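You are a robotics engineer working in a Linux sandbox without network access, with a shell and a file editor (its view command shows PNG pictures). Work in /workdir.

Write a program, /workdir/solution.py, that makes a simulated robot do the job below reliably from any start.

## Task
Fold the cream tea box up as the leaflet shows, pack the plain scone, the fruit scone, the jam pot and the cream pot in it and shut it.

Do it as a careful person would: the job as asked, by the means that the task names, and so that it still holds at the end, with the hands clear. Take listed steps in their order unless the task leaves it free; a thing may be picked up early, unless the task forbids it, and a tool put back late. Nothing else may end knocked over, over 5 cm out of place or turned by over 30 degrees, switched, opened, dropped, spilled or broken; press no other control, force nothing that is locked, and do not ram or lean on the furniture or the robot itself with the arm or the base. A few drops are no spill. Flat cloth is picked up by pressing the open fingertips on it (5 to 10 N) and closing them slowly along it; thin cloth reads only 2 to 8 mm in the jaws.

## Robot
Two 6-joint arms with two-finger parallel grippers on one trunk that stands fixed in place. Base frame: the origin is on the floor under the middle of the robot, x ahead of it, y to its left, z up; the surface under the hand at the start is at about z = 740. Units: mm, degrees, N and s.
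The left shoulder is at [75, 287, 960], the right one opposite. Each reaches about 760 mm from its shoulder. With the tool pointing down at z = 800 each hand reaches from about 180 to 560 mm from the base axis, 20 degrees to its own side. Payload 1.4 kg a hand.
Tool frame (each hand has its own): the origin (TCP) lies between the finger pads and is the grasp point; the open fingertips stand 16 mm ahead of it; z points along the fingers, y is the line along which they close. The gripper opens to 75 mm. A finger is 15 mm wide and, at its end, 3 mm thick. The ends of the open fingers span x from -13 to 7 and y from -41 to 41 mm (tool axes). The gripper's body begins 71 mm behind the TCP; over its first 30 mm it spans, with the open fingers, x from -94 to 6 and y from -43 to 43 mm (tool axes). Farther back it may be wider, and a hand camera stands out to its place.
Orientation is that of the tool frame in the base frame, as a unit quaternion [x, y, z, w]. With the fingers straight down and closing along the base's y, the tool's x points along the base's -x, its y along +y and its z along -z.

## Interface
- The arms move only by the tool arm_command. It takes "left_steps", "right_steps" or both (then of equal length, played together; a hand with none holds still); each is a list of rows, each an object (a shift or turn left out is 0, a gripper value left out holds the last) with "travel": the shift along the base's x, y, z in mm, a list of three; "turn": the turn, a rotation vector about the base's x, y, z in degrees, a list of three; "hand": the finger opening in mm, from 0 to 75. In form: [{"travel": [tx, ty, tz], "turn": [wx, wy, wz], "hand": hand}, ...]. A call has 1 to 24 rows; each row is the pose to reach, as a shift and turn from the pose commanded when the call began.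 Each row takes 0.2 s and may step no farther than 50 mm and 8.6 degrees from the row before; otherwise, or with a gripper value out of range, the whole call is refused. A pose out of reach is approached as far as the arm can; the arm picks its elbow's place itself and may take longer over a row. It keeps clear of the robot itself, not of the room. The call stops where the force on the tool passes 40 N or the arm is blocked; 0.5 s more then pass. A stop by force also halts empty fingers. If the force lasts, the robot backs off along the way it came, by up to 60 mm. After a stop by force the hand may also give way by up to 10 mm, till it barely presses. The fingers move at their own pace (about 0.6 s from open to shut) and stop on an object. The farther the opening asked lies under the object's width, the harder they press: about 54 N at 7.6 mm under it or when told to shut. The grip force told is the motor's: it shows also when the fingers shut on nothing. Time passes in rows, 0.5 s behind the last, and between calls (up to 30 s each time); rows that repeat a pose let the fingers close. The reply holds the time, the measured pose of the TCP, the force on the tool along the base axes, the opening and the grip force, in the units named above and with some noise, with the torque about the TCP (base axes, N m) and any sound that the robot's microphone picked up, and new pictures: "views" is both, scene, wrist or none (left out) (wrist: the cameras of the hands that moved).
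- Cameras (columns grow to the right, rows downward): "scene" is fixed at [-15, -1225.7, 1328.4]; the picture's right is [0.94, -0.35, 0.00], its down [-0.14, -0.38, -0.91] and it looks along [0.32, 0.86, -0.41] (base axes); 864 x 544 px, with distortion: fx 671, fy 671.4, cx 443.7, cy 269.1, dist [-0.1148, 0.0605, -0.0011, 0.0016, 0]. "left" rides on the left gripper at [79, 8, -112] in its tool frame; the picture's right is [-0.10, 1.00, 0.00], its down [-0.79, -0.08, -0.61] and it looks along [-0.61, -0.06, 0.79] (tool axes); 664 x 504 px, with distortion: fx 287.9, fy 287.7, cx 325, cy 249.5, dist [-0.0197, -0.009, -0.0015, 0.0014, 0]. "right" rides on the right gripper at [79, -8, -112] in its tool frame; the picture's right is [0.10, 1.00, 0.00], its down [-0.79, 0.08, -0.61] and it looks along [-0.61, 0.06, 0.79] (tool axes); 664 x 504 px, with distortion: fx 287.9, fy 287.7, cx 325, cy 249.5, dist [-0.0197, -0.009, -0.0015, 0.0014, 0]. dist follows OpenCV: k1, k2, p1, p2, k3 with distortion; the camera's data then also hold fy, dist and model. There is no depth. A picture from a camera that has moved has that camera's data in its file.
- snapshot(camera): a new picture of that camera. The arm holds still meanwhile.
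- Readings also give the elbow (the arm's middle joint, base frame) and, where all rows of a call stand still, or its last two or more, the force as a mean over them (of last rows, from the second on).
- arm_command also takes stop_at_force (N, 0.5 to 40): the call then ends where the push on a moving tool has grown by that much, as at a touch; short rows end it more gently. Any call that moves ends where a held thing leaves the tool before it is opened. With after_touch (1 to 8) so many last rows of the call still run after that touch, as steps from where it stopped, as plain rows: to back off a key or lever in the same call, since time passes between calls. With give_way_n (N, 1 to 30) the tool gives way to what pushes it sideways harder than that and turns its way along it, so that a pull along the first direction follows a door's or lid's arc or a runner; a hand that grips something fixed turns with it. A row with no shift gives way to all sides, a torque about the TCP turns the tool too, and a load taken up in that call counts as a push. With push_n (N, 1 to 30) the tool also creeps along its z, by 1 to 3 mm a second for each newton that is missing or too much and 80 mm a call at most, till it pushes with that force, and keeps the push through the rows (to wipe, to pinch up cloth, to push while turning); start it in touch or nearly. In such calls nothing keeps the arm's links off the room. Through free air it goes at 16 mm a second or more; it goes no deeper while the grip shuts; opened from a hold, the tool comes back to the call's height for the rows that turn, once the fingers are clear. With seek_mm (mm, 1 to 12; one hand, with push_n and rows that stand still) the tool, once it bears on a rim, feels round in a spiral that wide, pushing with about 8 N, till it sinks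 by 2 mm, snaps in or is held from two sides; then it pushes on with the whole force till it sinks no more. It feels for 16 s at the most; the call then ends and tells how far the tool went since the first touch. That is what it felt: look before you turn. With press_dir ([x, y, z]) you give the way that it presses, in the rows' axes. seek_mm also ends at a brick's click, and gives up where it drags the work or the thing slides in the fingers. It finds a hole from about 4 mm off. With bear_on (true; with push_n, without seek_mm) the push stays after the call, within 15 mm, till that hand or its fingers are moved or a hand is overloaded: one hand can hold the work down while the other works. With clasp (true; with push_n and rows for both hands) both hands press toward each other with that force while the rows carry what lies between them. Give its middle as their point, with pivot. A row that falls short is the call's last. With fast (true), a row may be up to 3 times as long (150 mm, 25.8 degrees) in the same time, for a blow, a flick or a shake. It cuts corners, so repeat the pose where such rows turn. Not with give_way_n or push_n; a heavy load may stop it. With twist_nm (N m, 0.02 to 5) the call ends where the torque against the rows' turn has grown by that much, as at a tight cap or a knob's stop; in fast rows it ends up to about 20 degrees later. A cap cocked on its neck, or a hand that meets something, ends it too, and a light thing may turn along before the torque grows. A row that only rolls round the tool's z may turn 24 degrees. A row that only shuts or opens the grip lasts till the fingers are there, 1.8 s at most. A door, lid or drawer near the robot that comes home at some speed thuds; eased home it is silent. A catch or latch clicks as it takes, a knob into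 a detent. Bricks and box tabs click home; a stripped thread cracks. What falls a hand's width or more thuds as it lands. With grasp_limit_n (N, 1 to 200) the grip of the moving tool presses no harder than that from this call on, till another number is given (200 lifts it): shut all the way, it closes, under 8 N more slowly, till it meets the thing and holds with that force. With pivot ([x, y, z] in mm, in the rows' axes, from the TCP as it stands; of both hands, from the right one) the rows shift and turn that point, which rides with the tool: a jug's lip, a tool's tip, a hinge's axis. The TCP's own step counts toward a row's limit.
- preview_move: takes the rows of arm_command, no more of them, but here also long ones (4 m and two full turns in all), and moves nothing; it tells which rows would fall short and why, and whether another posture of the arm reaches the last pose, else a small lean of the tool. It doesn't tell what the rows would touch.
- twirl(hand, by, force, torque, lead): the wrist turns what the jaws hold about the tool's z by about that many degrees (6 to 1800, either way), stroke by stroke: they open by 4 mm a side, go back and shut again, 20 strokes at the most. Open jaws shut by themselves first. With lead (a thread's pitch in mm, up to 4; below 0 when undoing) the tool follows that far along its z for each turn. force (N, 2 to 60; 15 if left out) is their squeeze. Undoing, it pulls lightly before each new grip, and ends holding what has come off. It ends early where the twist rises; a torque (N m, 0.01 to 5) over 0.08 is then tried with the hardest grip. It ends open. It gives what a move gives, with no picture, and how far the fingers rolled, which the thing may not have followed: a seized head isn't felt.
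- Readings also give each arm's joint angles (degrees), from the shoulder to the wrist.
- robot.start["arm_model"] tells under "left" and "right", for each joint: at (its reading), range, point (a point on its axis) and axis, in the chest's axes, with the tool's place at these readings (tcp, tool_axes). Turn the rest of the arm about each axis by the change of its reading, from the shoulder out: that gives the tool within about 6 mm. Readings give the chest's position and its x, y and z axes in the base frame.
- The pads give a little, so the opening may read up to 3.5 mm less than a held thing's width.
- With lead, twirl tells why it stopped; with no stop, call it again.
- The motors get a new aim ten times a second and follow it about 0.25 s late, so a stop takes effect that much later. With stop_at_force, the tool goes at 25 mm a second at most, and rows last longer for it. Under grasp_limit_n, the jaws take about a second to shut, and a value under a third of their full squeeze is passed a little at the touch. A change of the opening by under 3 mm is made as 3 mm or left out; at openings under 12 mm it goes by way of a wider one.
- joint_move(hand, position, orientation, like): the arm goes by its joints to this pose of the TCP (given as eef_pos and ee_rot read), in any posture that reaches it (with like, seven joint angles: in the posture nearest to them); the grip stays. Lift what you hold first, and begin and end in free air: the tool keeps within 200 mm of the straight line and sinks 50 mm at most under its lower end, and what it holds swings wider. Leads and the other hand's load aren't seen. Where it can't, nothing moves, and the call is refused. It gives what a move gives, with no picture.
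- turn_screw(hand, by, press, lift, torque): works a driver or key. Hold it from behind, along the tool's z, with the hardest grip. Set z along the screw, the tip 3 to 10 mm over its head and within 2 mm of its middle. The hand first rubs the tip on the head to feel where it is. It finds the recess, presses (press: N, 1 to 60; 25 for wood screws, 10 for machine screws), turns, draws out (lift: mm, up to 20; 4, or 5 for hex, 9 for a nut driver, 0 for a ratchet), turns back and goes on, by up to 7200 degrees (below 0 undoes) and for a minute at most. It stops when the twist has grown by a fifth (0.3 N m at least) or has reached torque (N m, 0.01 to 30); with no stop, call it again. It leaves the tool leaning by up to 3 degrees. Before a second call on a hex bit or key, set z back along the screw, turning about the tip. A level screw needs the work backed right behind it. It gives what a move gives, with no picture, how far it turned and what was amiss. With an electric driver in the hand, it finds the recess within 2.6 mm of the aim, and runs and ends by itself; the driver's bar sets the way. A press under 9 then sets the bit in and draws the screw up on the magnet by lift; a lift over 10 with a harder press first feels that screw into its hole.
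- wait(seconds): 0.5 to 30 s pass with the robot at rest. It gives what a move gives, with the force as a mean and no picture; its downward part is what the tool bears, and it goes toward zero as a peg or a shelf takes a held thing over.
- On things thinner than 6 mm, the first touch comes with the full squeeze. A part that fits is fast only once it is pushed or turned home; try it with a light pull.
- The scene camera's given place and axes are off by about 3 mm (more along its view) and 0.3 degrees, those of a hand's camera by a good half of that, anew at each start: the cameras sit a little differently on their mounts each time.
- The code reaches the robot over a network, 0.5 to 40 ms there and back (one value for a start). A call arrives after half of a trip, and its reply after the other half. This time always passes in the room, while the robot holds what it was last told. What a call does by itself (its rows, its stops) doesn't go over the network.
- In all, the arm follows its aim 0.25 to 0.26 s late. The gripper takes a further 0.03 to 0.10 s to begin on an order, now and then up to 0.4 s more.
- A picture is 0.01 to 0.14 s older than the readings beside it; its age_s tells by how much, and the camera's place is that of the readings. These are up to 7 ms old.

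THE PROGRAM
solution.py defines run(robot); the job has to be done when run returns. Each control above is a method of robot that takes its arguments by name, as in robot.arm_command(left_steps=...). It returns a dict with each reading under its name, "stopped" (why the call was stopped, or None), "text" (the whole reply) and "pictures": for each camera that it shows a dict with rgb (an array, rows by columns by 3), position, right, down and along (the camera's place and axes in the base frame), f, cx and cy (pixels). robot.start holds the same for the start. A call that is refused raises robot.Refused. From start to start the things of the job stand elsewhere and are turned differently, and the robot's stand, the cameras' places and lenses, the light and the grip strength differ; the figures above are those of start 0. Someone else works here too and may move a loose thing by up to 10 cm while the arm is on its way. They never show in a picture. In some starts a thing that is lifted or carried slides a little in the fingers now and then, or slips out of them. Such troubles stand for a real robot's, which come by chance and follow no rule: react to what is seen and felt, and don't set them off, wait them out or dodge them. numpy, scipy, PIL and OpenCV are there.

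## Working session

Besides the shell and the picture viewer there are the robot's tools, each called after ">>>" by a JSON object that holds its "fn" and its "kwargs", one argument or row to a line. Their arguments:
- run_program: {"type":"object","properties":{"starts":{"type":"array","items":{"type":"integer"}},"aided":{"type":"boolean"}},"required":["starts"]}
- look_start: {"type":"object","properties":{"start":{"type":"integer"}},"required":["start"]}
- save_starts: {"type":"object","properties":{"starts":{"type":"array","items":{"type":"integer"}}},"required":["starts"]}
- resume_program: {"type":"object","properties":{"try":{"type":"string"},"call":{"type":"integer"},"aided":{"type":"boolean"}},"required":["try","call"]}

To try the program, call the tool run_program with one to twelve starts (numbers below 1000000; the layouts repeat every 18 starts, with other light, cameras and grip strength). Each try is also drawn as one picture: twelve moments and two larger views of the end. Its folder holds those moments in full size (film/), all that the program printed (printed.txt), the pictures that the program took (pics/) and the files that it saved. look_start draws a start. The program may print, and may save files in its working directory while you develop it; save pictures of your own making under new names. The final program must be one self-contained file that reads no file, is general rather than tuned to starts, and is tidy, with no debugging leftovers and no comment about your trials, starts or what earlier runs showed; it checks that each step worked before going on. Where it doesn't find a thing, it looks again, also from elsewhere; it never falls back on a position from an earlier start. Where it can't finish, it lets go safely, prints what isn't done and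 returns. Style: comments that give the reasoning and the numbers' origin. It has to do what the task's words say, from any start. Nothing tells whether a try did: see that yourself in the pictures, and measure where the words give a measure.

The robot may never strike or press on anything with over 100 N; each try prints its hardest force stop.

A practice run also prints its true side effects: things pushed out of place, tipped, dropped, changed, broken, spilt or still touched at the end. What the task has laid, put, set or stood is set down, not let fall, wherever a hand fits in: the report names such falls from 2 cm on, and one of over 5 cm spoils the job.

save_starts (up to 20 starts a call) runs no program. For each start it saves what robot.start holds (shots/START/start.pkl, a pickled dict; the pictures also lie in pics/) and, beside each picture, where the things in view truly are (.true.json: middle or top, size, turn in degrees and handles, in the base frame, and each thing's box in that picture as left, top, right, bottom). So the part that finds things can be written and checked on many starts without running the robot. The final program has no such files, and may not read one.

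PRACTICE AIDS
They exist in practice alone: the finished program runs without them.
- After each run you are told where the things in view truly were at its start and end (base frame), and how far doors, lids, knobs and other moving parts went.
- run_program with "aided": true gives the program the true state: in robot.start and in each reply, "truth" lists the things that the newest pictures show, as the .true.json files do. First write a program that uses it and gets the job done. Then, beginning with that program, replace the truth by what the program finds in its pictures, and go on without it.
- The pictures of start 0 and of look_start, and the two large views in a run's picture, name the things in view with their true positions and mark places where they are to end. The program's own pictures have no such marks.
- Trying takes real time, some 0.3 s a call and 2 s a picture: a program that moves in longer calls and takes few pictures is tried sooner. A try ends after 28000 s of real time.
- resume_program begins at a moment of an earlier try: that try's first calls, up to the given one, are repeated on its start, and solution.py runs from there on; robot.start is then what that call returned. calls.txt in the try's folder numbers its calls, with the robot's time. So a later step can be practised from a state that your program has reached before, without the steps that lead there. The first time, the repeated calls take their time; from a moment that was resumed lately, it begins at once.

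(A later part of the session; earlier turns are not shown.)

```bash
cd /workdir; cat src/c_fold.py
```

```text
# ---------------------------------------------------------------- folding

def stance(hand, across, tilt=0, lean=0, toe=0):
    """Tool axes in the box frame. The jaws close along `across`. The tool's top goes `lean` degrees toward its
    camera, which sits on the hand's own side or toward the robot, and `tilt` degrees the way of `across`;
    `toe` turns the camera's side away from it."""
    R = DOWN if abs(across[1]) > 0.5 else turn(Z, -90 * SIGN[hand]) @ DOWN
    return (turn(np.cross(Z, across), tilt) @ turn(np.cross(across, R[:, 0]), toe)
            @ turn(np.cross(Z, R[:, 0]), lean) @ R)


def corner(R, side=None, width=0):
    """The lowest point of the pad on that side, in the tool frame; the tip is 13 mm wide."""
    return vec(np.clip(40 * -R[2, 0], -6, 7), 0 if side is None else np.sign(R[:, 1] @ side) * width / 2, TIP[2])


def on_lid(wall, lid, r, off=0):
    """A spot on the lid's middle line, r from its crease and `off` from its outer face, at these angles."""
    return vec(0, -89, CARD / 2) + turn(-X, wall) @ (-43.2 * Y) + turn(-X, wall + lid) @ vec(0, -r, -CARD / 2 - off)


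class Worker(Body):
    """Looks at the box and brings the hands to it. Places, axes and forces are given in the frame of the box."""

    def __init__(self, robot):
        super().__init__(robot)
        self.sight = Sight(self.arms)
        self.angles = self.sight.angles
        self.room = self.lift_off = None

    @property
    def box(self):
        return self.sight.box

    def outline(self):
        return self.sight.card.points(self.sight.card.frames(Pose(np.zeros(3), np.eye(3)), self.angles))

    def views(self, cameras=HANDS):
        return [self.sight.view(c, self.robot.snapshot(camera=c)['pictures'][c]) for c in cameras]

    def survey(self):
        """Find the blank, learn the arms' faults from how it looks in three unlike postures, and map the table."""
        sight, views = self.sight, []
        postures = [lambda h: Pose((300, 150 * SIGN[h], TABLE + 245), DOWN, 75),
                    lambda h: Pose((370, 310 * SIGN[h], TABLE + 210), turn(Z, 35 * SIGN[h]) @ DOWN, 75),
                    lambda h: Pose((380, 170 * SIGN[h] - 20, TABLE + 160), stance(h, X, 0, 10), 75)]
        for posture in postures + postures:
            self.travel({h: posture(h) for h in HANDS}, left=TABLE + 170, right=TABLE + 170)
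            pair = self.views()
            for hand, view in zip(HANDS, pair):
                sight.mount(hand, view)
            if not views:
                anywhere = [sight.search([view], Pose((430, 0, TABLE), np.eye(3)), 220, 60) for view in pair]
                sight.release(max(anywhere, key=lambda found: found[1])[0])
            for view in pair:
                sight.align(view, 40, 6)
            if min(sight.fit(pair, (14, 10, 6, 4, 2), learn=False)) > 0.5:
                sight.fit(pair, (2, 2))
                views += pair
            elif views:
                sight.release(sight.search(pair, sight.kept, 120, 21)[0])
            if len(views) == 6:
                break
        if len(views) < 4:
            raise Trouble('the blank is not to be seen')
        self.room = Room(sight, views)

    def look(self, *creases, cameras=HANDS):
        return self.sight.update(self.views(cameras), creases)

    def inspect(self, *creases):
        """After work on the box: look down on it with both hands to see where it lies and how these creases stand."""
        card = self.sight.card
        x, y, _ = np.mean([card.hinges[card.names.index(name)] for name in creases] or [-50 * Y], 0)
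        top = TABLE + max(138, self.outline()[:, 2].max() + 50)
        # From one side a panel's edge looks the same at two angles, so the right hand stands farther the crease's way.
        stagger = {'left': 0, 'right': np.clip(x, -70, 70)}
        for y, z, lean in ((np.clip(y, -100, 10), top, (top - TABLE - 138) / 10), (-60, max(top, TABLE + 240), 8)):
            self.sight.release(self.box)
            spot = self.box.at((-38 - 7 * lean, y, 0))
            self.travel({h: Pose((max(spot[0] + stagger[h], 290), spot[1] + 120 * SIGN[h], z), stance(h, Y, 0, lean), 75)
                         for h in HANDS}, **dict.fromkeys(HANDS, top - 55))
            if self.look(*creases):
                return
        if not self.look(*creases, cameras=HANDS + ('scene',)):
            raise Trouble('the box is not to be seen')

    def approach(self, goals, **heights):
        """Travel to poses just over the box and look again, for it may have been moved meanwhile."""
        before = self.box
        self.travel(goals, **heights)
        if self.look() and (np.linalg.norm(self.box.p - before.p) > 12 or abs(self.box.yaw - before.yaw) > 4):
            raise Trouble('the box has been moved')

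    def place(self, hand, spot, R, point=TIP, width=None, force=None):
        """The command that puts a point of the tool on a spot, where it pushes with a force."""
        pose = self.box.tool(spot, R, point, width)
        return pose if force is None else self.arms[hand].pushing(pose, self.box.R @ force, point)

    def rise(self, *hands, height=Body.SAFE):
        now = {h: self.arms[h].pose for h in hands}
        self.move({h: p.shifted(Z * max(5, height - p.at(TIP)[2])) for h, p in now.items()}, step=20)

    def retreat(self):
        """After trouble: take the force off, let go of the card and draw both hands straight back."""
        for back, opening in ((0, 0), (4, 14), (45, 0)):
            for arm in self.arms.values():
                arm.command = arm.reading
            with contextlib.suppress(Trouble):
                self.move({h: arm.pose.shifted(-back * arm.pose.R[:, 2]).opened(min(75, arm.width + opening) if opening else None)
                           for h, arm in self.arms.items()}, rest=2)

    def strain(self, box, outline, held, finger, slack):
        """By about how many mm a pose of the box is amiss for a step that presses on the spot `held` and has a
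        finger beside the card at `finger`. With slack, a pose that will just do counts as good."""
        (x, y, _), (held, finger), edge = box.p, box.at([(*held, 0), (*finger, 0)]), self.room.edge
        lacks = [12 - self.room.clearance(box.at(outline)), 20 - self.room.clearance(finger[None]),
                 # A finger must not land on the table's edge.
                 edge + 17 - held[0], 19 - abs(finger[0] - edge)]
        # The hands meet the trunk with their tips nearer than 250.
        cramped = 3 * max(0, 257 - slack - min(held[0], finger[0]))
        # The arms have most freedom with the box square to them, 397 ahead and 25 to the left.
        return (sum(max(0, lack - slack) for lack in lacks) + cramped + 2 * max(0, abs(box.yaw) - 0.7 * slack) +
                0.3 * max(0, abs(x - 397) - 2 * slack) + 0.1 * max(0, abs(y - 25) - 4 * slack))

    def lay(self, held, finger=(0, 0)):
        """Slide the box, if need be, to where the next step has room."""
        outline = self.outline()[::4]
        goal = min((Pose((x, y, TABLE), np.eye(3)) for x in range(340, 450, 4) for y in range(-70, 130, 6)),
                   key=lambda box: self.strain(box, outline, held, finger, 0))
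        for _ in range(4):
            if self.strain(self.box, outline, held, finger, 7) < self.strain(goal, outline, held, finger, 7) + 3:
                return
            self.slide(goal)
            self.inspect()

    def slide(self, goal):
        """Draw the box to a pose with the shut fingers of both hands pressed on it, well apart."""
        # While the front wall lies flat, the left hand can press on that to stay on its own side.
        front = self.angles['front wall'] < 3 and self.box.p[1] < -20
        spots = {'left': vec(-10, 155 if front else 40, CARD), 'right': vec(-10, -205, CARD)}
        # Upright fingers keep their pressure best; they lean only where the arm could not reach otherwise.
        far = {h: np.linalg.norm((self.box.at(spots[h]) - self.arms[h].points[0])[:2]) for h in HANDS}
        R = {h: stance(h, Y, 0, np.interp(far[h], (450, 560), (0, 24))) for h in HANDS}

        def on(box, h):
            return Pose(box.at(spots[h]) - R[h] @ corner(R[h]), R[h], 0)

        self.approach({h: on(self.box, h).shifted(25 * Z) for h in HANDS})
        paths = {}
        for h, arm in self.arms.items():
            # The card slides under a third of the pressing force, and the fingers creep on it meanwhile.
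            here, there, point = on(self.box, h), on(goal, h), corner(R[h])
            way = there.p - here.p
            force = 2.5 * way / max(10, np.linalg.norm(way)) - 8 * Z
            paths[h] = [here, arm.pushing(here, -8 * Z, point), arm.pushing(there.shifted(way / 8), force, point)]
        self.move(paths, step=9, rest=2)
        self.move({h: arm.pose for h, arm in self.arms.items()})
        self.rise(*HANDS)
        self.sight.release(goal)


class Folder(Worker):
    """The moves that fold the card. A crease yields at about 195 N mm and springs back to 0.6 of its widest angle."""

    def over(self, hand, spot, lean=31):
        """The pose from which the shut fingers come down to hold a spot of flat card."""
        R = stance(hand, X, 0, lean)
        return self.place(hand, vec(*spot, CARD)[:3] + 27 * Z, R, corner(R), 0)

    def hold(self, hand, spot, lean=31, force=28):
        """Press the card down, with the force set by the reading, well short of the arm's stop at 40 N."""
        R = stance(hand, X, 0, lean)
        spot, point, asked = vec(*spot, CARD)[:3], corner(R), force - 12
        on = self.place(hand, spot, R, point)
        self.move({hand: [on, self.place(hand, spot, R, point, force=-asked * Z)]}, rest=1)
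        asked += force - self.arms[hand].force[2]
        self.move({hand: self.place(hand, spot, R, point, force=-asked * Z)})
        self.lift_off = {hand: [on, on.shifted(12 * Z)]}

    def let_go(self, **options):
        self.move(self.lift_off, **options)
        self.rise(*HANDS)

    def touch(self, hand, pose, force=7):
        """Lower a hand to a pose on the table; gives the height to add for that force. Past the table's edge: -5."""
        arm = self.arms[hand]
        self.move({hand: pose.shifted(9 * Z)}, rest=2)
        free = arm.force[2]
        for z in np.arange(0, -9, -2.5):
            self.move({hand: pose.shifted(z * Z)}, step=5, rest=2)
            if arm.force[2] - free > 4:
                return z + (arm.force[2] - free - force) / 1.6
        return -5

    def peel(self):
        """Start the far side's crease. Nothing can get under flat card, and a pad that bears on an edge lifts only
        2 or 3 N before it slips. So the far side is held down and the near edge lifted: a lever of 211 mm."""
        self.lay((104, 40), (-132, -35))
        # The arms keep clear of each other while the two spots lie about the robot's middle.
        y = np.clip(0.7 * (26 - self.box.p[1]), -45, 5)
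        hand, held, edge, length, width, push = 'right', (104, y + 55), vec(-127, y - 20, 0), 211, 45, 5.5

        def at(angle, tilt, force=push, z=5, off=0):
            R, (c, s) = stance(hand, -X, tilt, 25, 22), cos_sin(angle)
            along, normal = Z * s - X * c, Z * c + X * s
            return self.place(hand, edge + X * length + along * (length + off) + Z * (floor + z), R,
                              corner(R, -X, width), width, normal * min(1.3, angle / 8, force) - along * force)

        floor = 0
        self.approach({'left': self.over('left', held), hand: at(0, 9, 0, 30, 6)})
        self.hold('left', held)
        floor = self.touch(hand, at(0, 9, 0, 0, 6))
        # The first pass, with the edge on the very tip, holds to about 33 degrees. It leaves the edge a little
        # in the air, so that the second gets further under it.
        for end, tilt in ((27, 9), (44, 15)):
            self.move({hand: [at(0, tilt, 0, 15, 8), at(0, tilt, 0, 0, 6)]})
            self.move({hand: [at(0, tilt, push * k, 0) for k in (0, 0.5, 1)]}, rest=1)
            # The tip sticks to the table short of the edge until it is nearly unloaded, so the start is slow.
            self.move({hand: at(0, tilt, z=12)}, step=1.5)
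            self.move({hand: [at(a, tilt) for a in np.linspace(5, end, 6)]}, step=9)
            self.wait(3)
            self.move({hand: [at(0.7 * end, tilt), at(0.45 * end, tilt, push / 2), at(0.25 * end, tilt, 0, off=18)]},
                      step=18)
        self.let_go(step=4)

    def sweep(self, hand, held, hinge, out, length, start, end, press=0, lean=33, width=60, away=31, inset=12):
        """Fold a panel whose edge stands off the table: a pad bears on the edge and pushes it up and over."""
        other, stiff, hinge = OTHER[hand], 195 / length, vec(*hinge, CARD / 2)
        R = stance(hand, out, 10, lean)
        point = corner(R, out, width)
        r = length - inset
        depth = np.clip(length * cos_sin(start)[1] - 2, 5, inset)     # of the fingertip under the edge

        def at(angle, share=1.0, off=0):
            c, s = cos_sin(angle)
            along, normal = out * c + Z * s, Z * c - out * s
            if angle < 90:
                spot = hinge + out * (length * c + CARD / 2 * s) + Z * min(length * s - depth, r)
                force = stiff * (Z * np.clip((1 - 1.3 * s) / c, 0, 1) - out * np.interp(angle, (50, 90), (1.3, 1)))
            else:
                spot = hinge + r * along - normal * CARD / 2
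                force = normal * (stiff * np.interp(angle, (90, 120), (1, length / r)) +
                                  np.interp(angle, (132, 143), (0, press)))
            # A crease that has been folded before is soft until it is back where it was then.
            soft = np.clip((angle - start + 10) / (0.67 * start), 0.3, 1) if start > 35 else 1
            return self.place(hand, spot + off * out, R, point, force=force * share * soft)

        self.lay(held, (hinge + out * (length * cos_sin(start)[0] + 5))[:2])
        self.approach({other: self.over(other, held, away), hand: at(start, 0, 9).shifted(30 * Z).opened(width)})
        self.hold(other, held, away)
        self.move({hand: [at(start, 0, 9), at(start, 0), at(start + 2)]}, step=8)
        self.move({hand: [at(a) for a in np.linspace(start + 10, end, 10)]}, step=6)
        self.wait(10)       # the crease takes its set in this time
        self.move({hand: [at(end * 0.85, 0.6), at(end * 0.7, 0.3), at(end * 0.55, 0, 12)]})
        self.let_go()

    def tip(self, hand, side, y, held, hinge, out, end, follow=1.0, lean=30):
        """Start a crease: the other hand holds the panel flat while this one takes a side wall and tips the box up."""
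        other, R = OTHER[hand], stance(hand, X, 0, lean)

        def at(angle, off=0):
            spot = vec(*hinge, CARD / 2) + turn(np.cross(Z, out), angle) @ (vec(side * 85.5, y, 17) - (*hinge, CARD / 2))
            return self.place(hand, spot - off * R[:, 2], turn(np.cross(Z, out), angle * follow) @ R, corner(R))

        self.lay(held)
        self.approach({other: self.over(other, held), hand: at(0, 45).opened(44)})
        self.move({hand: at(0)}, rest=1)
        self.grip(hand, 0, 30)
        self.hold(other, held, force=24)
        self.move({hand: [at(a) for a in np.linspace(0, end, 7)[1:]]}, step=10)
        self.wait(4)
        self.move({hand: [at(0.75 * end), at(0.45 * end)]})
        self.move({hand: [at(0.35 * end), at(0.2 * end), at(0)],
                   other: self.lift_off[other] + [self.lift_off[other][-1].shifted(15 * Z)]})
        self.grip(hand, 44)
        self.move({hand: at(0, 40)}, step=20)
        self.rise(*HANDS)

    def ears(self, hand, sides, end):
        """Turn the ears at this hand's end of the box in, with the shut fingers for a peg."""
        other, way = OTHER[hand], SIGN[hand]

        def at(side, angle, share=1.0, off=0):
            c, s = cos_sin(angle)
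            along, normal = way * Y * c - side * X * s, -way * Y * s - side * X * c
            # Pushed high up, the side wall would lean in and jam the ear on the card under it: the tip leads, low down.
            R = stance(hand, X * side, np.interp(angle, (-45, 0, 35, 80, 130), (5, 17, 17, 0, -10)), 31)
            # Where the ear passes over a slot, the peg rubs up and toward the crease, lest the ear's corner drop in.
            radius, z = np.interp(angle, (55, 110), (41, 36)), np.interp(angle, (55, 110), (8, 18))
            # The fingers' slanting edge meets the ear's top 14 mm ahead of their lowest corner.
            spot = vec(side * 85.5, way * (90.6 + min(8 * s, 25 * s)), z) + radius * along - (CARD / 2 + 5 + off) * normal
            # An ear's short crease yields at 70 N mm.
            return self.place(hand, spot, R, corner(R), 0, normal * share * np.interp(angle, (-30, 10), (0, 70 / radius)))

        held = (0, -50 * way)
        self.lay(held, (120, 90 * way))
        self.approach({other: self.over(other, held), hand: at(sides[0], -45, 0, 9).shifted(50 * Z)})
        self.hold(other, held, force=24)
        for side in sides:
            beside, back = at(side, -45, 0, 9), at(side, 80, 0, 5)
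            self.move({hand: [beside.shifted(43 * Z), beside]}, step=25)
            self.move({hand: [at(side, a) for a in (*range(-30, 131, 20), end)]}, step=9)
            self.wait(8)
            self.move({hand: [at(side, 130, 0.6), at(side, 100, 0.2), back, back.shifted(40 * Z)]})
        self.let_go()

    def nudge(self, side, inward):
        """Push a side wall upright. Its crease holds it anywhere within 5 degrees of where it would spring to."""
        R = stance('left', X, 0, 31)

        def path(*spots):
            return [self.place('left', vec(side * x, 65, z), R, corner(R), 0) for x, z in spots]

        self.approach({'right': self.over('right', (0, -50)), 'left': path((116, 60))})
        self.hold('right', (0, -50), force=24)
        self.move({'left': path((116, 22), (84 - inward, 22))}, step=14, rest=1)
        self.move({'left': path((110, 22), (110, 60))}, step=14)
        self.let_go()

    def roll(self, start, rolled):
        """Raise the front wall and roll the inner wall over and down: the inner finger leads the inner wall round,
        while the outer one comes to stand behind the front wall, so that shutting the jaws drives the tabs home."""
        hand, held, reach = 'left', (0, -55), 27

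        def ray(angle):
            return vec(0, *cos_sin(angle))

        def pose(spot, tilt, width, force):
            return self.place(hand, spot, stance(hand, Y, tilt), vec(0, -width / 2 - 1.5, TIP[2]), width, force)

        def raising(angle, share=1.0, off=0):
            tilt = np.interp(angle, (30, 90), (35, 25))
            edge = vec(0, 89 + off, CARD / 2) + 89.4 * ray(angle)
            # The finger's back, which tapers by 10 degrees, bears on the edge 12 mm above the tip.
            return pose(edge - 12 * ray(100 - tilt) + 2.8 * ray(10 - tilt), tilt, np.interp(angle, (50, 90), (0, 50)),
                        ray(190 - tilt) * np.interp(angle, (20, 60), (5, 3)) * share)

        def catching(y, z, force=0):
            # The jaws are wide open and well tilted, so that the inner wall rises between them.
            return pose(vec(0, y, z) + 76.5 * ray(135), 45, 75, -force * Y)

        def rolling(angle):
            tilt = np.interp(angle, (60, 90, 135), (25, 20, 8))
            crease = vec(0, 89, 44.3) + 6.7 * ray(90 + min(90, 0.8 * angle))
            spot = crease + reach * ray(90 + angle) + 2.8 * ray(angle)
            # The outer finger passes the top of the front wall 10 mm off, then closes in on it.
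            behind = np.interp(angle, (90, 118), (101, 92))
            width = min(50, (behind - spot[1]) / cos_sin(tilt)[0] - 1.5) if angle > 60 else 50
            return pose(spot, tilt, width, -ray(angle) * 195 / reach * (1, angle < 90, 1))

        self.lay(held, (0, 188))
        if rolled < 55:
            self.approach({'right': self.over('right', held), hand: raising(start, 0, 14).shifted(35 * Z)})
            self.hold('right', held)
            self.move({hand: [raising(start, 0, 14), raising(start, 0)]}, step=8)
            self.move({hand: [raising(a) for a in np.linspace(start, max(start, 50), 4)]}, step=8)
            self.move({hand: [raising(a) for a in np.linspace(62, 90, 6)]}, step=8)
            self.move({hand: [rolling(a) for a in range(0, 91, 15)]}, step=5)
        else:
            # The wall has been rolled before and has sprung back: the outer finger raises it again.
            self.approach({'right': self.over('right', held), hand: catching(132, 55)})
            self.hold('right', held)
            self.move({hand: [catching(132, 26), catching(91, 29, 3)]}, step=8)
        # The jaws answer sooner than the arm, so each opening is given one row late.
        self.move({hand: [rolling(min(a, 135)).opened(rolling(a - 7.5).w)
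                          for a in np.arange(97.5 if rolled < 55 else 120, 143, 7.5)]})
        self.clinch()

    def clinch(self):
        """With the left jaws astride the rolled wall, pinch its foot so that the tabs scrape along to their slots."""
        def astride(y, z, width=None):
            return self.place('left', vec(0, y, z), DOWN, width=width)

        # The tabs are longer than the wall is high: the inner wall swings in a little raised, then is drawn down.
        self.move({'left': [astride(79, 18, 29), astride(79, 9, 29)]}, step=4, rest=1)
        for light in (15, 19, 23):
            self.move({'left': astride(82, 9, 22)})
            self.grip('left', 0, 30)
            self.grip('left', 0)
            self.move({'left': astride(85.6, 9)})
            # Under a light grip the pads slide down the wall, at 1.1 times that force, and draw the tabs in.
            self.grip('left', 0, light)
            self.move({'left': astride(85.6, 3 - 1.1 * light / 1.6)}, step=3, rest=2)
            self.move({'left': astride(85.6, 5)})
            self.grip('left', 16)
            if self.clicks >= 2:
                break
        self.grip('left', 50)
        self.let_go()

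    def seat(self):
        """Press the top of the rolled wall down, so that the tabs go in all the way."""
        spot = (0, 84.5, 45.7)
        self.approach({'left': self.over('left', spot, 0)})
        self.hold('left', spot, 0, 24)
        self.let_go()

    def lift_lid(self):
        """Start the back wall's crease by lifting the lid by its near wing, which turns in the jaws as on a pin."""
        hand, held, end = 'right', (0, 20), 58

        def at(angle, off=0):
            R = stance(hand, X, 0, 30 - 0.5 * angle)
            return self.place(hand, vec(0, -89, CARD / 2) + turn(-X, angle) @ vec(-79.5, -135, 14) - off * R[:, 2], R)

        self.lay(held, (-100, -224))
        self.approach({'left': self.over('left', held), hand: at(0, 45).opened(40)})
        self.move({hand: at(0)}, rest=1)
        self.grip(hand, 0, 20)
        self.hold('left', held, force=20)
        self.move({hand: [at(a) for a in np.linspace(0, end, 6)[1:]]}, step=14)
        self.wait(3)
        self.move({hand: [at(0.75 * end), at(0.45 * end)]}, step=14)
        self.grip(hand, 30)
        self.move({hand: at(0.45 * end, 50)}, step=20)
        self.let_go()

    def behind_lid(self, wall, lid, width=0, r=148, off=0, force=None):
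        """The right hand with its front finger on the lid's outer face, or under its edge while the lid lies low."""
        tilt = np.interp(wall + lid, (35, 75), (55, 30))
        off += 20 * cos_sin(max(0, 100 - tilt - wall - lid))[1]
        return self.place('right', on_lid(wall, lid, r, off), stance('right', -Y, tilt), vec(0, width / 2 + 3, TIP[2]),
                          width, force)

    def raise_wall(self):
        """Push the lid up from behind until the back wall stands against the sides."""
        held, low = (0, 20), self.angles['back wall'] + self.angles['lid'] - 12
        self.approach({'left': self.over('left', held), 'right': self.behind_lid(low, 0, r=200)}, right=TABLE + 150)
        self.hold('left', held, force=20)
        self.move({'right': [self.behind_lid(a, a / 7) for a in np.linspace(low, 90, 7)] + [self.behind_lid(90, 20)]}, step=16)
        self.wait(10)
        self.move({'right': [self.behind_lid(80, 10), self.behind_lid(60, 5), self.behind_lid(45, 0, off=20)]}, step=22)
        self.move(self.lift_off, step=8)
        # The hand stands under the lid's edge, and must leave backward before it can rise.
        self.move({'right': Pose(self.box.at((0, -290, 215)), self.box.R @ stance('right', -Y, 15))}, step=30, twist=8)

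    def shut_lid(self, push=8):
        """Shut the lid. Only the flap's friction keeps it down, so the flap has to be sprung in past the front wall."""
        wall, lid = self.angles['back wall'], self.angles['lid']

        def ramp(y, z, force=0):
            # At this lean the slanting side of the shut fingers stands upright; the spot is its lower end.
            return self.place('left', vec(0, y, z), stance('left', X, 0, 48), vec(-6, 0, TIP[2]), 0, -force * Y)

        def astride(lid, forward=0, down=0):
            # The front finger bears on the lid, and the rear one stands behind the back wall.
            return self.behind_lid(88, lid, 75, 66, force=forward * Y - down * Z)

        beside = self.behind_lid(wall - 12, lid, r=200 if wall + lid < 75 else 148)
        above = self.place('right', vec(0, self.box.local(beside.at(TIP))[1] - 15, 215), stance('right', -Y, 10), width=0)
        self.approach({'right': above, 'left': ramp(112, 75)}, right=TABLE + 215)
        self.move({'right': beside}, step=40, twist=8)
        # The left hand keeps the box from sliding while the right one pushes the lid over.
        self.move({'right': self.behind_lid(wall - 12, lid), 'left': [ramp(104, 34), ramp(91, 34)]})
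        self.move({'right': [self.behind_lid(a, max(lid, a / 7)) for a in np.linspace(wall, max(wall, 70), 4)] +
                   [self.behind_lid(80, max(lid, 11), 40), self.behind_lid(90, max(lid, 12), 75), self.behind_lid(90, max(lid, 30), 75)]}, step=16)
        self.move({'right': [self.behind_lid(90, max(lid, 45), 75, 115), self.behind_lid(90, 58, 75, 66, force=-2 * Z)]})
        # The wings are now inside the back ears, and hold the wall up.
        self.move({'left': ramp(106, 60)})
        self.move({'right': astride(73, 1, 2.5)}, step=5, rest=1)
        self.move({'right': astride(73, push - 1, 3), 'left': ramp(72, 60, push)}, step=6, rest=2)
        self.move({'right': astride(88, push - 1, 8), 'left': ramp(78, 58, push)}, step=3, rest=2)
        self.move({'right': astride(88, 0, 8), 'left': ramp(105, 64)}, rest=1)
        self.move({'right': astride(92, 0, 16)}, step=4, rest=1)
        self.wait(14)
        self.move({'right': [self.behind_lid(90, 90, 75, 64), self.behind_lid(90, 90, 75, 58, 50)]}, step=8)
```

```bash
cd /workdir; cat src/d_pack.py src/e_job.py
```

```text
# ---------------------------------------------------------------- packing

class Packer(Folder):
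    """Finds the food and sets it into the box. An item's place is the middle of its foot, in the base frame."""

    TRAY = 5        # height of a tray's floor
    GRIP = 21       # height of the grasp point over an item's foot, which leaves the fingertips 3 mm off the floor
    CARRY = 60      # height of a carried item's foot: over the walls, even after it has slid by 10 mm

    def __init__(self, robot):
        super().__init__(robot)
        self.packed = {}    # where each item stands, in the frame of the box

    def facing(self, hand, place, lean, swing=0):
        """Tool axes for reaching straight out from the shoulder to a place, then swung about the vertical."""
        x, y, _ = place - self.arms[hand].points[0]
        return turn(Z, math.degrees(math.atan2(y, x)) + swing) @ stance(hand, Y, 0, lean)

    def headroom(self, start, end):
        """The height at which a fingertip clears the card on the straight way between two places."""
        card, way = self.box.at(self.outline()), np.linspace(start, end, 20)
        near = np.linalg.norm(card[:, None, :2] - way[:, :2], axis=2).min(1) < 75
        return max(self.SAFE, card[near, 2].max(initial=0) + 22)

    def go(self, hand, pose):
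        self.travel({hand: pose}, **{hand: self.headroom(self.arms[hand].pose.p, pose.p)})

    def park(self, hand):
        """Take a hand out of the other's way, to where it looks at the box."""
        if SIGN[hand] * self.arms[hand].pose.p[1] < 280:
            self.go(hand, Pose((330, 290 * SIGN[hand], TABLE + 235), turn(Z, -15 * SIGN[hand]) @ DOWN, 75))

    def glimpse(self, name, hand):
        """The item's place as this hand's camera sees it (None if it doesn't), and how well it matches."""
        view, height = self.views([hand])[0], FOOD[name].height
        taken = [self.box.at(spot) for other, spot in self.packed.items() if other != name]
        top, match = view.food(name, TABLE + CARD + height, taken)
        around = view.project(top + [40 * vec(*cos_sin(a), 0) - height * Z for a in range(0, 360, 15)])
        floor = TABLE + (self.TRAY if np.mean(view.sample(view.tint, around) > 2.1) > 0.2 else
                         CARD if np.abs(self.box.local(top)[:2]).max() < 84 else 0)
        return view.ground(view.project(top), floor + height) - height * Z if match > 0.5 else None, match

    def find(self, name):
        """Look the item's side of the table over, from near to far, then the box, then the other side."""
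        sightings = []
        for hand in FOOD[name].hand, OTHER[FOOD[name].hand]:
            self.park(OTHER[hand])
            for x, y, lean in (330, 390, 15), (370, 380, 30), (300, 330, 0), (320, 150, 5):
                place = vec(x, y * SIGN[hand], TABLE + 235)
                self.go(hand, Pose(place, self.facing(hand, place, lean), 75))
                sightings.append(self.glimpse(name, hand))
                # The other kind of scone matches by 0.8 at the most.
                if sightings[-1][1] > (0.85 if 'scone' in name else 0.6):
                    break
            foot = max(sightings, key=lambda sighting: sighting[1])[0]
            if foot is not None:
                return foot
        raise Trouble(f'the {name} is not to be seen')

    def carriage(self, name, start, R):
        """Poses that take an item from just over its place to just over its spot, where the tool has the axes R."""
        end = self.place(FOOD[name].hand, vec(*FOOD[name].spot, self.CARRY + self.GRIP), R, np.zeros(3))
        way = [Pose((*start.p[:2], end.p[2]), start.R), end]
        high = self.headroom(start.p, end.p) + 12
        if high > self.SAFE + 25:
            # The item stays low until it is behind the raised lid, and crosses that where the arm reaches highest.
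            behind = Pose(self.box.at((0, self.outline()[:, 1].min() - 70, self.CARRY + self.GRIP)), end.R)
            way[1:1] = [behind] + [p.shifted(Z * (high - p.p[2])) for p in (behind, end)]
        return way

    def choose(self, name, foot):
        """Tool axes for taking the item and for setting it down, with one lean, that keep the whole way in reach."""
        hand = FOOD[name].hand
        arm, height = self.arms[hand], {hand: self.headroom(self.arms[hand].pose.p, foot)}
        # In the box the jaws close across the diagonal, or, under the lid, nearly along the sides.
        yaws = (-35, -55) if hand == 'left' else (10, 25)
        for swing, yaw, lean in itertools.product((0, 40, -40), yaws, (24, 15, 32, 7, 40)):
            taking, putting = self.facing(hand, foot, lean, swing), turn(Z, yaw) @ stance(hand, Y, 0, lean)
            way = [Pose(foot + (self.GRIP + z) * Z, taking) for z in (65, 0)]
            way += self.carriage(name, way[0], putting)
            way.append(way[-1].shifted(-self.CARRY * Z))
            if min(arm.solve(pose)[1] for pose in way) > 7 and self.route({hand: way}, height):
                return taking, putting
        raise Trouble(f'the {name} is out of reach')

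    def aim_at(self, name, foot):
        """Bring the open jaws down over the item, looking on the way, for it may be moved meanwhile."""
        hand = FOOD[name].hand
        for _ in range(4):
            taking, putting = self.choose(name, foot)
            for height in 65, 38:
                pose = Pose(foot + (self.GRIP + height) * Z, taking, 75)
                self.go(hand, pose) if height > 50 else self.move({hand: pose}, rest=2)
                expected, foot = foot, self.glimpse(name, hand)[0]
                if foot is None:
                    raise Trouble(f'the {name} has gone')
                if np.linalg.norm(foot - expected) > 25:
                    break
            else:
                return Pose(foot + self.GRIP * Z, taking), putting
        raise Trouble(f'the {name} does not stay put')

    def holds(self, name):
        return 1.5 * FOOD[name].radius < self.arms[FOOD[name].hand].width < 56

    def bear(self, name, poses, **options):
        """Move the hand that holds the item, and see that it still does."""
        self.move({FOOD[name].hand: poses}, carrying=True, **options)
        if not self.holds(name):
            raise Trouble(f'the {name} is not in the hand')

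    def set_down(self, name, pose):
        hand = FOOD[name].hand
        self.bear(name, pose.shifted(14 * Z), step=14)
        self.bear(name, pose.shifted(2 * Z), step=6, rest=2)
        self.grip(hand, self.arms[hand].width + 12)
        self.move({hand: [pose.shifted(35 * Z), pose.shifted(65 * Z).opened(75)]}, step=15, rest=2)

    def carry(self, name, foot):
        """Take the item to its spot in the box. If that fails with the item in hand, it is put back."""
        hand, arm = FOOD[name].hand, self.arms[FOOD[name].hand]
        self.park(OTHER[hand])
        grasp, putting = self.aim_at(name, foot)
        self.move({hand: [grasp.shifted(34 * Z), grasp]}, step=8, rest=1)
        # A scone dents from 7 N on.
        self.grip(hand, 0, 4 if 'scone' in name else 12)
        way = self.carriage(name, grasp, putting)
        try:
            self.bear(name, way[0], step=12)
            for pose in way[1:]:
                self.bear(name, pose, step=28, twist=6)
            self.wait(0.5)
            self.look()
            end = self.carriage(name, grasp, putting)[-1]
            self.bear(name, end)
            self.set_down(name, end.shifted((CARD - self.CARRY) * Z))
        except Trouble:
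            if self.holds(name):
                back = min(range(len(way)), key=lambda i: np.linalg.norm(way[i].p - arm.pose.p))
                self.bear(name, way[back::-1], step=20)
                self.set_down(name, grasp)
            raise


# ---------------------------------------------------------------- the job

class Job(Packer):
    """The leaflet's steps. Each is checked by sight or by sound, and repeated until it holds."""

    def work(self, what, done, act, *creases, tries=4):
        """Repeat act(attempt) until done(). The act gives the angles it should leave, as a start for the look."""
        for attempt in range(tries):
            if done():
                return
            try:
                self.angles.update(act(attempt) or {})
            except (Trouble, self.robot.Refused) as trouble:
                print(f'{what}: {trouble}')
                self.retreat()
            self.inspect(*creases)
        if not done():
            raise Trouble(f'could not {what}')

    def fold_sides(self):
        for s, hand in ((1, 'left'), (-1, 'right')):
            name, *ears = (SIDES[s] + part for part in (' side', ' front ear', ' back ear'))

            def act(attempt):
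                start = self.angles[name]
                if start > 7:
                    # Past 136 degrees the ears meet the card and bend back, which takes 4.5 N more.
                    self.sweep(hand, (0, -55 * s), (84 * s, 60 * s), s * X, 43, start, 148 - 2 * s + 3 * (start > 70), 4.5)
                    return {name: 86, **dict.fromkeys(ears, -12)}
                if s > 0:
                    self.peel()
                else:
                    self.tip('left', 1, 45, (-104, -50), (-84, 0), -X, 46)
                return {name: 15}

            self.work(f'raise the {name}', lambda: self.angles[name] > 82, act, name, *ears, tries=7)

    def fold_ears(self, hand, end, order, angle):
        names = {s: f'{SIDES[s]} {end} ear' for s in order}

        def out():
            # A side that leans in shows that its ear has caught in a slot before it was creased.
            return [s for s in order if self.angles[names[s]] < 76 or self.angles[SIDES[s] + ' side'] > 93 and end == 'front']

        def act(attempt):
            sides = out()
            self.ears(hand, sides, angle + 4 * attempt)
            return {names[s]: 92 for s in sides}

        self.work(f'turn the {end} ears in', lambda: not out(), act, *names.values(), tries=3)

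    def fold_front(self):
        if self.clicks >= 2:
            return
        self.fold_ears('left', 'front', (-1, 1), 142)
        wall = 'front wall', 'wall top', 'inner wall'

        def start(attempt):
            self.tip('right', -1, -62, (5, 112), (0, 89), Y, 33 + 4 * attempt, lean=34)
            return {'front wall': 13}

        def roll(attempt):
            self.roll(self.angles['front wall'], self.angles['wall top'] + self.angles['inner wall'])
            return dict(zip(wall, (89, 81, 99) if self.clicks else (52, 53, 10)))

        self.work('start the front wall', lambda: self.angles['front wall'] > 8, start, 'front wall')
        # A side that leans out lifts the tip of its ear into the way of the inner wall.
        for s, side in SIDES.items():
            with contextlib.suppress(Trouble):
                self.work(f'set the {side} side upright', lambda: self.angles[side + ' side'] > 85.5 or self.angles['front wall'] > 75,
                          lambda attempt: self.nudge(s, 3 * attempt), side + ' side', tries=2)
        self.work('latch the front wall', lambda: self.clicks >= 2, roll, *wall, tries=3)
        self.angles.update(zip(wall, (89, 88, 91)))
        self.seat()
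        self.inspect()

    def fold_back_ears(self):
        self.fold_ears('right', 'back', (1, -1), 146)

    def fold_wings(self):
        for s in (-1, 1):
            name = SIDES[s] + ' wing'

            def act(attempt):
                start = self.angles[name]
                if start > 7:
                    self.sweep('right', (-30 * s, -178), (79.5 * s, -268), s * X, 33.5, start, 144 + 3 * (start > 70),
                               width=34, away=42, inset=8)
                    return {name: 87}
                self.tip('left', -s, 0, (98 * s, -230), (84 * s, 0), s * X, 43, follow=0.7 if s > 0 else 1, lean=35)
                return {name: 15}

            self.work(f'fold the {name}', lambda: self.angles[name] > 84, act, name, tries=6)

    def fold_flap(self):
        def act(attempt):
            start = self.angles['flap']
            if start > 7:
                self.sweep('right', (0, -175), (0, -300.2), -Y, 34, start, 94 + 8 * (start > 35),
                           lean=5, width=34, away=42, inset=8)
                return {'flap': 58}
            self.tip('left', -1, -30, (0, -318), (0, -300.2), -Y, 38, follow=0.3)
            return {'flap': 13}

        self.work('fold the flap', lambda: self.angles['flap'] > 48, act, 'flap', tries=6)

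    def fold_back(self):
        def act(attempt):
            if self.angles['back wall'] + self.angles['lid'] > 13:
                self.raise_wall()
                return {'back wall': 46, 'lid': 10}
            self.lift_lid()
            return {'back wall': 20, 'lid': 0}

        # It springs back to about half, and stands only once the lid is shut.
        self.work('raise the back wall', lambda: self.angles['back wall'] > 34, act, 'back wall', 'lid', tries=5)

    def pack(self):
        for name, food in FOOD.items():
            foot = None
            for _ in range(5):
                try:
                    foot = self.find(name) if foot is None else foot
                    if np.linalg.norm(self.box.local(foot)[:2] - food.spot) < 12:
                        self.packed[name] = self.box.local(foot)
                        break
                    self.carry(name, foot)
                    foot = self.glimpse(name, food.hand)[0]
                except (Trouble, self.robot.Refused) as trouble:
                    print(f'pack the {name}: {trouble}')
                    foot = None
            else:
                raise Trouble(f'could not pack the {name}')
```

```bash
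cd /workdir; cat dv.py; cat solution.py; cat lg.py
```

```text
# development wrapper: logging, comparison with the truth, checkpoints for resume
import sys,pickle,glob,os,copy,time,traceback
for _f in sorted(glob.glob('/workdir/src/*.py')): exec(compile(open(_f).read().replace('\ndef run(','\ndef real_run('),_f,'exec'))
import builtins
if 'MOCK' not in globals():
    _log=open('log.txt','w',buffering=1)
    def print(*a,**k): builtins.print(*a,**dict(k,file=_log))
def main(robot,f,state=None):
    d=Dev(robot,state)
    try: f(d); builtins.print('done')
    except Exception as e: traceback.print_exc(file=_log); builtins.print('FAILED',repr(e))
np.set_printoptions(suppress=True,linewidth=200,precision=1)
SHORT={'right side':'RS','left side':'LS','right front ear':'RFE','left front ear':'LFE','right back ear':'RBE','left back ear':'LBE','front wall':'FW','wall top':'WT','inner wall':'IW','back wall':'BW','lid':'LID','lid flap':'FL','right lid wing':'RW','left lid wing':'LW'}
MINE={v:k.replace('right','near').replace('left','far').replace('lid ','') for k,v in SHORT.items()}
class Spy:
    "wraps the robot, keeps the truth"
    def __init__(s,robot):
        s.r=robot; s.start=dict(robot.start); s.Refused=robot.Refused; s.T={}; s.n=0; s.fresh=set(); s.see(s.start); s.last=s.start
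        if 'arm_model' not in s.start: s.start['arm_model']=pickle.load(open('/workdir/shots/0/start.pkl','rb'))['arm_model']
    def see(s,r):
        if r.get('truth') is not None and 'clock' in r:
            s.fresh={t['name'] for t in r['truth']}; s.T.update({t['name']:t for t in r['truth']}); s.derive()
        s.clock=r.get('clock',getattr(s,'clock',0))
    def derive(s):
        N='cream tea box '; s.extra=set()
        if N[:-1] not in s.fresh: return
        loc=lambda n,k:s.pose().local(s.T[N+n][k])[1:]-(0,1.3)
        put=lambda n,a:(s.T.setdefault(N+n,{'axis':[-1,0,0]}).update(now=a),s.extra.add(N+n))
        hinge=None
        if N+'lid' in s.fresh: hinge=loc('lid','pivot')
        elif N+'lid flap' in s.fresh:
            v=loc('lid flap','pivot')-(-89,0); L=np.linalg.norm(v)
            lid=np.degrees(np.arccos(np.clip((L*L-43.2**2-168**2)/2/43.2/168,-1,1)))
            if N+'back wall' not in s.fresh: put('back wall',np.degrees(np.arctan2(v[1],-v[0])-np.arcsin(168*np.sin(np.radians(lid))/L))%360)
            put('lid',lid)
        if hinge is not None and N+'back wall' not in s.fresh: put('back wall',np.degrees(np.arctan2(hinge[1],-89-hinge[0])))
    extra=()
    def __getattr__(s,k):
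        def f(**kw):
            r=getattr(s.r,k)(**kw); s.n+=1; s.see(r)
            if 'left_eef_pos' in r: s.last=r
            ex=[l for l in r['text'].split('\n') if l and not l.startswith(('left_','right_','chest','clock','every row','left joints','right joints','pic'))]
            if ex and k!='snapshot': print('   !',s.n,k,str(ex)[:200])
            return r
        return f
    def pose(s):
        b=s.T['cream tea box']; c=b['centre']; yaw=b['yaw']%360-180
        for n,sg in (('cream tea box back wall',-1),('cream tea box front wall',1)):
            if n in s.fresh:
                a=s.T[n]['axis']; yaw=np.clip(np.degrees(np.arctan2(sg*a[1],sg*a[0])),yaw-.5,yaw+.5)
        return Pose((c[0],c[1],740),turn(Z,yaw))
    def angles(s):
        out={}
        for k,v in SHORT.items():
            k='cream tea box '+k
            if k in s.T: out[v]=(s.T[k]['now'],'' if k in s.fresh else '~' if k in s.extra else '?')
        return out
class Dev(Job):
    SAVE=('sight','room','clicks','gauge','notes')
    def __init__(s,robot,state=None):
        Job.__init__(s,Spy(robot)); s.spy=s.robot; s.mock=type(robot).__name__=='Mock'; s.gauge=None; s.shown={}; s.notes={}; s.log=[]; s.dir=os.getcwd()
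        if s.mock:
            for a in s.arms.values(): a.fault[:]=0
        if state:
            d=[pickle.load(open(f,'rb')) for f in glob.glob(f'/workdir/runs/{state}/ck_*.pkl')]; d=min(d,key=lambda d:abs(d['clock']-s.spy.clock)); print('resumed',d['tag'],d['clock'],s.spy.clock)
            g=s.sight; g.faults[:]=d['faults']; g.doubt=d['doubt']; g.levers=d['levers']; g.box=g.kept=Pose(*d['box']); s.angles.update(d['angles'])
            s.room=Room.__new__(Room); s.room.__dict__.update(d['room']); s.clicks=d['clicks']; s.gauge=d['gauge'] and Pose(*d['gauge']); s.spy.T={**d['T'],**s.spy.T}; s.spy.n=d['n']; s.notes=d['notes']
            s.__dict__.update(d.get('more',{}))
            for h,a in s.arms.items():
                new=Arm(d['start'],h); a.__dict__.update({k:v for k,v in new.__dict__.items() if k in('home','range','points','axes','tool')}); a.command=Pose(*d['cmd'][h])
            s.spy.start.update(d['start'])
    def state(s):
        g=s.sight; P=lambda p:p and (p.p,p.R)
        return dict(clock=s.spy.clock,n=s.spy.n,faults=g.faults.copy(),doubt=g.doubt.copy(),levers=g.levers,box=P(g.kept),angles=dict(s.angles),room=s.room and s.room.__dict__,clicks=s.clicks,gauge=P(s.gauge),T=copy.deepcopy(s.spy.T),notes=s.notes,
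                    cmd={h:P(a.command) for h,a in s.arms.items()},start={k:v for k,v in s.spy.start.items() if k not in('pictures','truth')},more={k:getattr(s,k) for k in('packed','seen') if hasattr(s,k)})
    def checkpoint(s,tag):
        if not s.mock: pickle.dump(dict(s.state(),tag=tag),open(f'ck_{s.spy.n:04d}.pkl','wb'))
    def true_box(s):
        t=s.spy.pose(); return Pose(s.gauge.at(t.p),s.gauge.R@t.R)
    def report(s,full=False):
        out=f'box{s.box.p[:2]} {s.box.yaw:.1f}'; T=s.spy.angles()
        if 'cream tea box' in s.spy.T and not s.mock:
            if s.gauge is None: t=s.spy.pose(); R=s.box.R@t.R.T; s.gauge=Pose(s.box.p-R@t.p,R)
            t=s.true_box(); out+=f' err{t.local(s.box.p)[:2]} {s.box.yaw-t.yaw:.1f}'
        for k,n in MINE.items():
            a=s.angles[n]; t,q=T.get(k,(a,'?')); old=s.shown.get(k,(0,0))
            if abs(a-old[0])>2.5 or abs(t-old[1])>2.5 or (abs(a-t)>4 and q!='?') or (full and abs(a)>2): out+=f' {k}={a:.0f}/{t:.0f}{q}'; s.shown[k]=(a,t)
        return out
    def say(s,tag,*hands,point=TIP):
        print(s.spy.n,f'{s.spy.clock:.0f}s',tag,*[f"{h[0].upper()}{s.box.local(s.arms[h].pose.at(point))} F{s.arms[h].force@s.box.R} w{s.arms[h].width}" for h in hands],
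              ' '.join(f'{k}={t:.1f}{q}' for k,(t,q) in s.spy.angles().items() if k in s.watch),('tb'+str(s.box.local(s.true_box().p)[:2])) if s.gauge else '',s.tab() if 'IW' in s.watch else '')
    watch=()
    def shot(s,*cams):
        for c in cams: s.robot.snapshot(camera=c)
    def views(s,cameras=HANDS):
        pics={c:s.robot.snapshot(camera=c)['pictures'][c] for c in cameras}
        s.entry=dict(s.state(),room=None,pics={c:dict(p,rgb=cv2.imencode('.png',np.asarray(p['rgb']))[1]) for c,p in pics.items()},reply={k:v for k,v in s.spy.last.items() if k not in('pictures','truth')},truth=s.spy.angles(),creases=(),caller=sys._getframe(2).f_code.co_name)
        s.entry['n']=s.spy.n; pickle.dump(s.entry,open(f'look_{s.spy.n:04d}.pkl','wb'))
        return [s.sight.view(c,p) for c,p in pics.items()]
    def survey(s):
        if s.mock:
            s.sight.release(s.spy.pose()); s.room=Room.__new__(Room); s.room.edge=0; s.room.free=np.full((10,10),99.); return
        if s.room: return
        Job.survey(s); print(s.spy.n,'survey',s.report(),'edge',s.room.edge,*[a.fault[16:19] for a in s.arms.values()]); s.checkpoint('survey')
    def look(s,*creases,cameras=HANDS):
        if s.mock: return True
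        t=time.time(); views=s.views(cameras); s.entry.update(creases=creases,caller=sys._getframe(1).f_code.co_name); pickle.dump(s.entry,open(f'look_{s.spy.n:04d}.pkl','wb'))
        ok=s.sight.update(views,creases); sh=copy.deepcopy(s.sight).fit(copy.deepcopy(views),(2,),learn=False)
        print(s.spy.n,f'{s.spy.clock:.0f}s','  ',s.entry['caller'],'' if ok else 'FAILED',np.round(np.array(sh)*100).astype(int),s.report())
        if s.trust:
            for k,(t,q) in s.spy.angles().items():
                if q!='?' and abs(s.angles[MINE[k]]-t)>s.trust: print('   OVERRIDE',k); s.angles[MINE[k]]=t
        return ok
    trust=0
    def inspect(s,*c): Job.inspect(s,*c); s.checkpoint('inspect')
    def touch(s,*a): z=Job.touch(s,*a); print('   floor',round(z,1)); return z
    def lay(s,*a,**k):
        if not s.mock: Job.lay(s,*a,**k)
    def place(s,hand,spot,R,point=TIP,width=None,force=None):
        p=Job.place(s,hand,spot,R,point,width,force)
        if force is not None: p.nominal=(s.box.tool(spot,R,point,width),s.box.R@force)
        return p
    def move(s,goals,**kw):
        if s.mock:
            for h,g in goals.items():
                g=g[-1] if isinstance(g,list) else g; n=getattr(g,'nominal',None)
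                s.spy.r.actual[h]=n and (s.arms[h].as_read(n[0]),-n[1]+3*Z)
        r=Job.move(s,goals,**kw)
        if s.trace: s.say('mv',*s.trace)
        return r
    trace=()
    def grip(s,hand,width,limit=200):
        r=Job.grip(s,hand,width,limit)
        if s.trace: s.say(f'grip {width}/{limit}',*s.trace)
        return r
    def tab(s):
        T=s.spy.angles(); a=np.cumsum([T[k][0] for k in('FW','WT','IW')]); v=lambda a:vec(*cos_sin(a))
        return 'tab'+str(vec(89,1.35)+43*v(a[0])+6.7*v(a[1])+44.2*v(a[2]))
    def wait(s,seconds):
        Job.wait(s,seconds)
        if seconds>=3 and not s.mock:
            T=s.spy.angles(); print('      held',*[f'{k}={t:.0f}{q}' for k,(t,q) in T.items() if abs(t-s.angles[MINE[k]])>6 and q!='?'],'F',*[a.force@s.box.R for a in s.arms.values()])
    def item(s,name):
        t=s.spy.T.get(name)
        return None if t is None or s.gauge is None else s.gauge.at(t['centre'])
    def glimpse(s,name,hand):
        f,m=Job.glimpse(s,name,hand); t=s.item(name); T=s.spy.T.get(name,{})
        print(s.spy.n,f'{s.spy.clock:.0f}s  see',name[:5],f if f is None else np.round(f),f'{m:.2f}','' if t is None or f is None else f'err{(f-t)[:2]} z{T["foot_top_z"][0]:.0f}','' if name in s.spy.fresh else 'stale',f'TILT{T["tilt"]}' if T.get('tilt',0)>5 else '')
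        return f,m
    def bear(s,name,poses,**k):
        try: Job.bear(s,name,poses,**k)
        finally:
            a=s.arms[FOOD[name].hand]; t=s.item(name)
            if t is None or np.linalg.norm(t-a.pose.p+(0,0,6))>7 or not s.holds(name): print(s.spy.n,'   bear z',round(a.pose.p[2]-740),'w',a.width,None if t is None else np.round(t-a.pose.p),'tilt',s.spy.T.get(name,{}).get('tilt'),'' if name in s.spy.fresh else 'stale')
def _logged(name):
    f=getattr(Job,name)
    def g(s,*a,**k):
        print(s.spy.n,f'{s.spy.clock:.0f}s',name.upper(),*[np.round(x.p[:2]) if isinstance(x,Pose) else round(x) if isinstance(x,float) else x for x in a if not isinstance(x,(tuple,np.ndarray))])
        r=f(s,*a,**k)
        if name=='roll' and s.mock: s.clicks=2
        return r
    setattr(Dev,name,g)
for _n in ('slide','peel','sweep','tip','ears','nudge','roll','seat','lift_lid','raise_wall','shut_lid','carry'):
    if hasattr(Job,_n): _logged(_n)
def run(robot):
    exec(open('/workdir/dv.py').read(),globals())
    def f(d):
        d.pack(); d.inspect('back wall','lid')
        d.watch=('BW','LID','FL','RW','LW'); d.trace=HANDS
        d.shut_lid(); d.trace=()
        d.angles.update({'back wall':88,'lid':92,'flap':88}); d.inspect(); d.wait(20); d.shot('scene'); d.say('end')
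    main(robot,f,'074_start12')
# compact view of a run's log: python3 lg.py 074_start2 [from [to]]
import sys,re,os
lo=int(sys.argv[2]) if len(sys.argv)>2 else 0; hi=int(sys.argv[3]) if len(sys.argv)>3 else 1e9; n=0; out=[]
for l in open(f'/workdir/runs/{sys.argv[1]}/log.txt' if os.path.exists(f'/workdir/runs/{sys.argv[1]}/log.txt') else f'/workdir/runs/{sys.argv[1]}/printed.txt'):
    l=l.strip(); m=re.match(r'!? ?(\d+) ',l)
    if m: n=int(m.group(1))
    if not l or l.startswith(('....','File','~~','^^')) or not lo<=n<=hi or re.search(r"\['stops so far[^']*'\]",l): continue
    if ' approach ' in l and 'FAILED' not in l and not re.search(r'=',l): continue
    l=re.sub(r'^(\d+) \d+s +',r'\1 ',l); l=re.sub(r'\s+',' ',l).replace('[ ','[').replace('inspect','i').replace('approach','a').replace('. ',' ').replace('.]',']')
    l=re.sub(r'box\[(\d+)\.?\d? (-?\d+)\.?\d?\]',r'(\1,\2)',l); l=re.sub(r' err\[.*?\] \S+','',l); l=l.replace('hand out of reach, aed as far as the arm can','OOR').replace(' (1 is at the shoulder)','').replace('arm_command ','')
    if l.startswith('held'): l=re.sub(r' F \[.*','',l)
    out.append(l[:190])
print(' | '.join(out))
```

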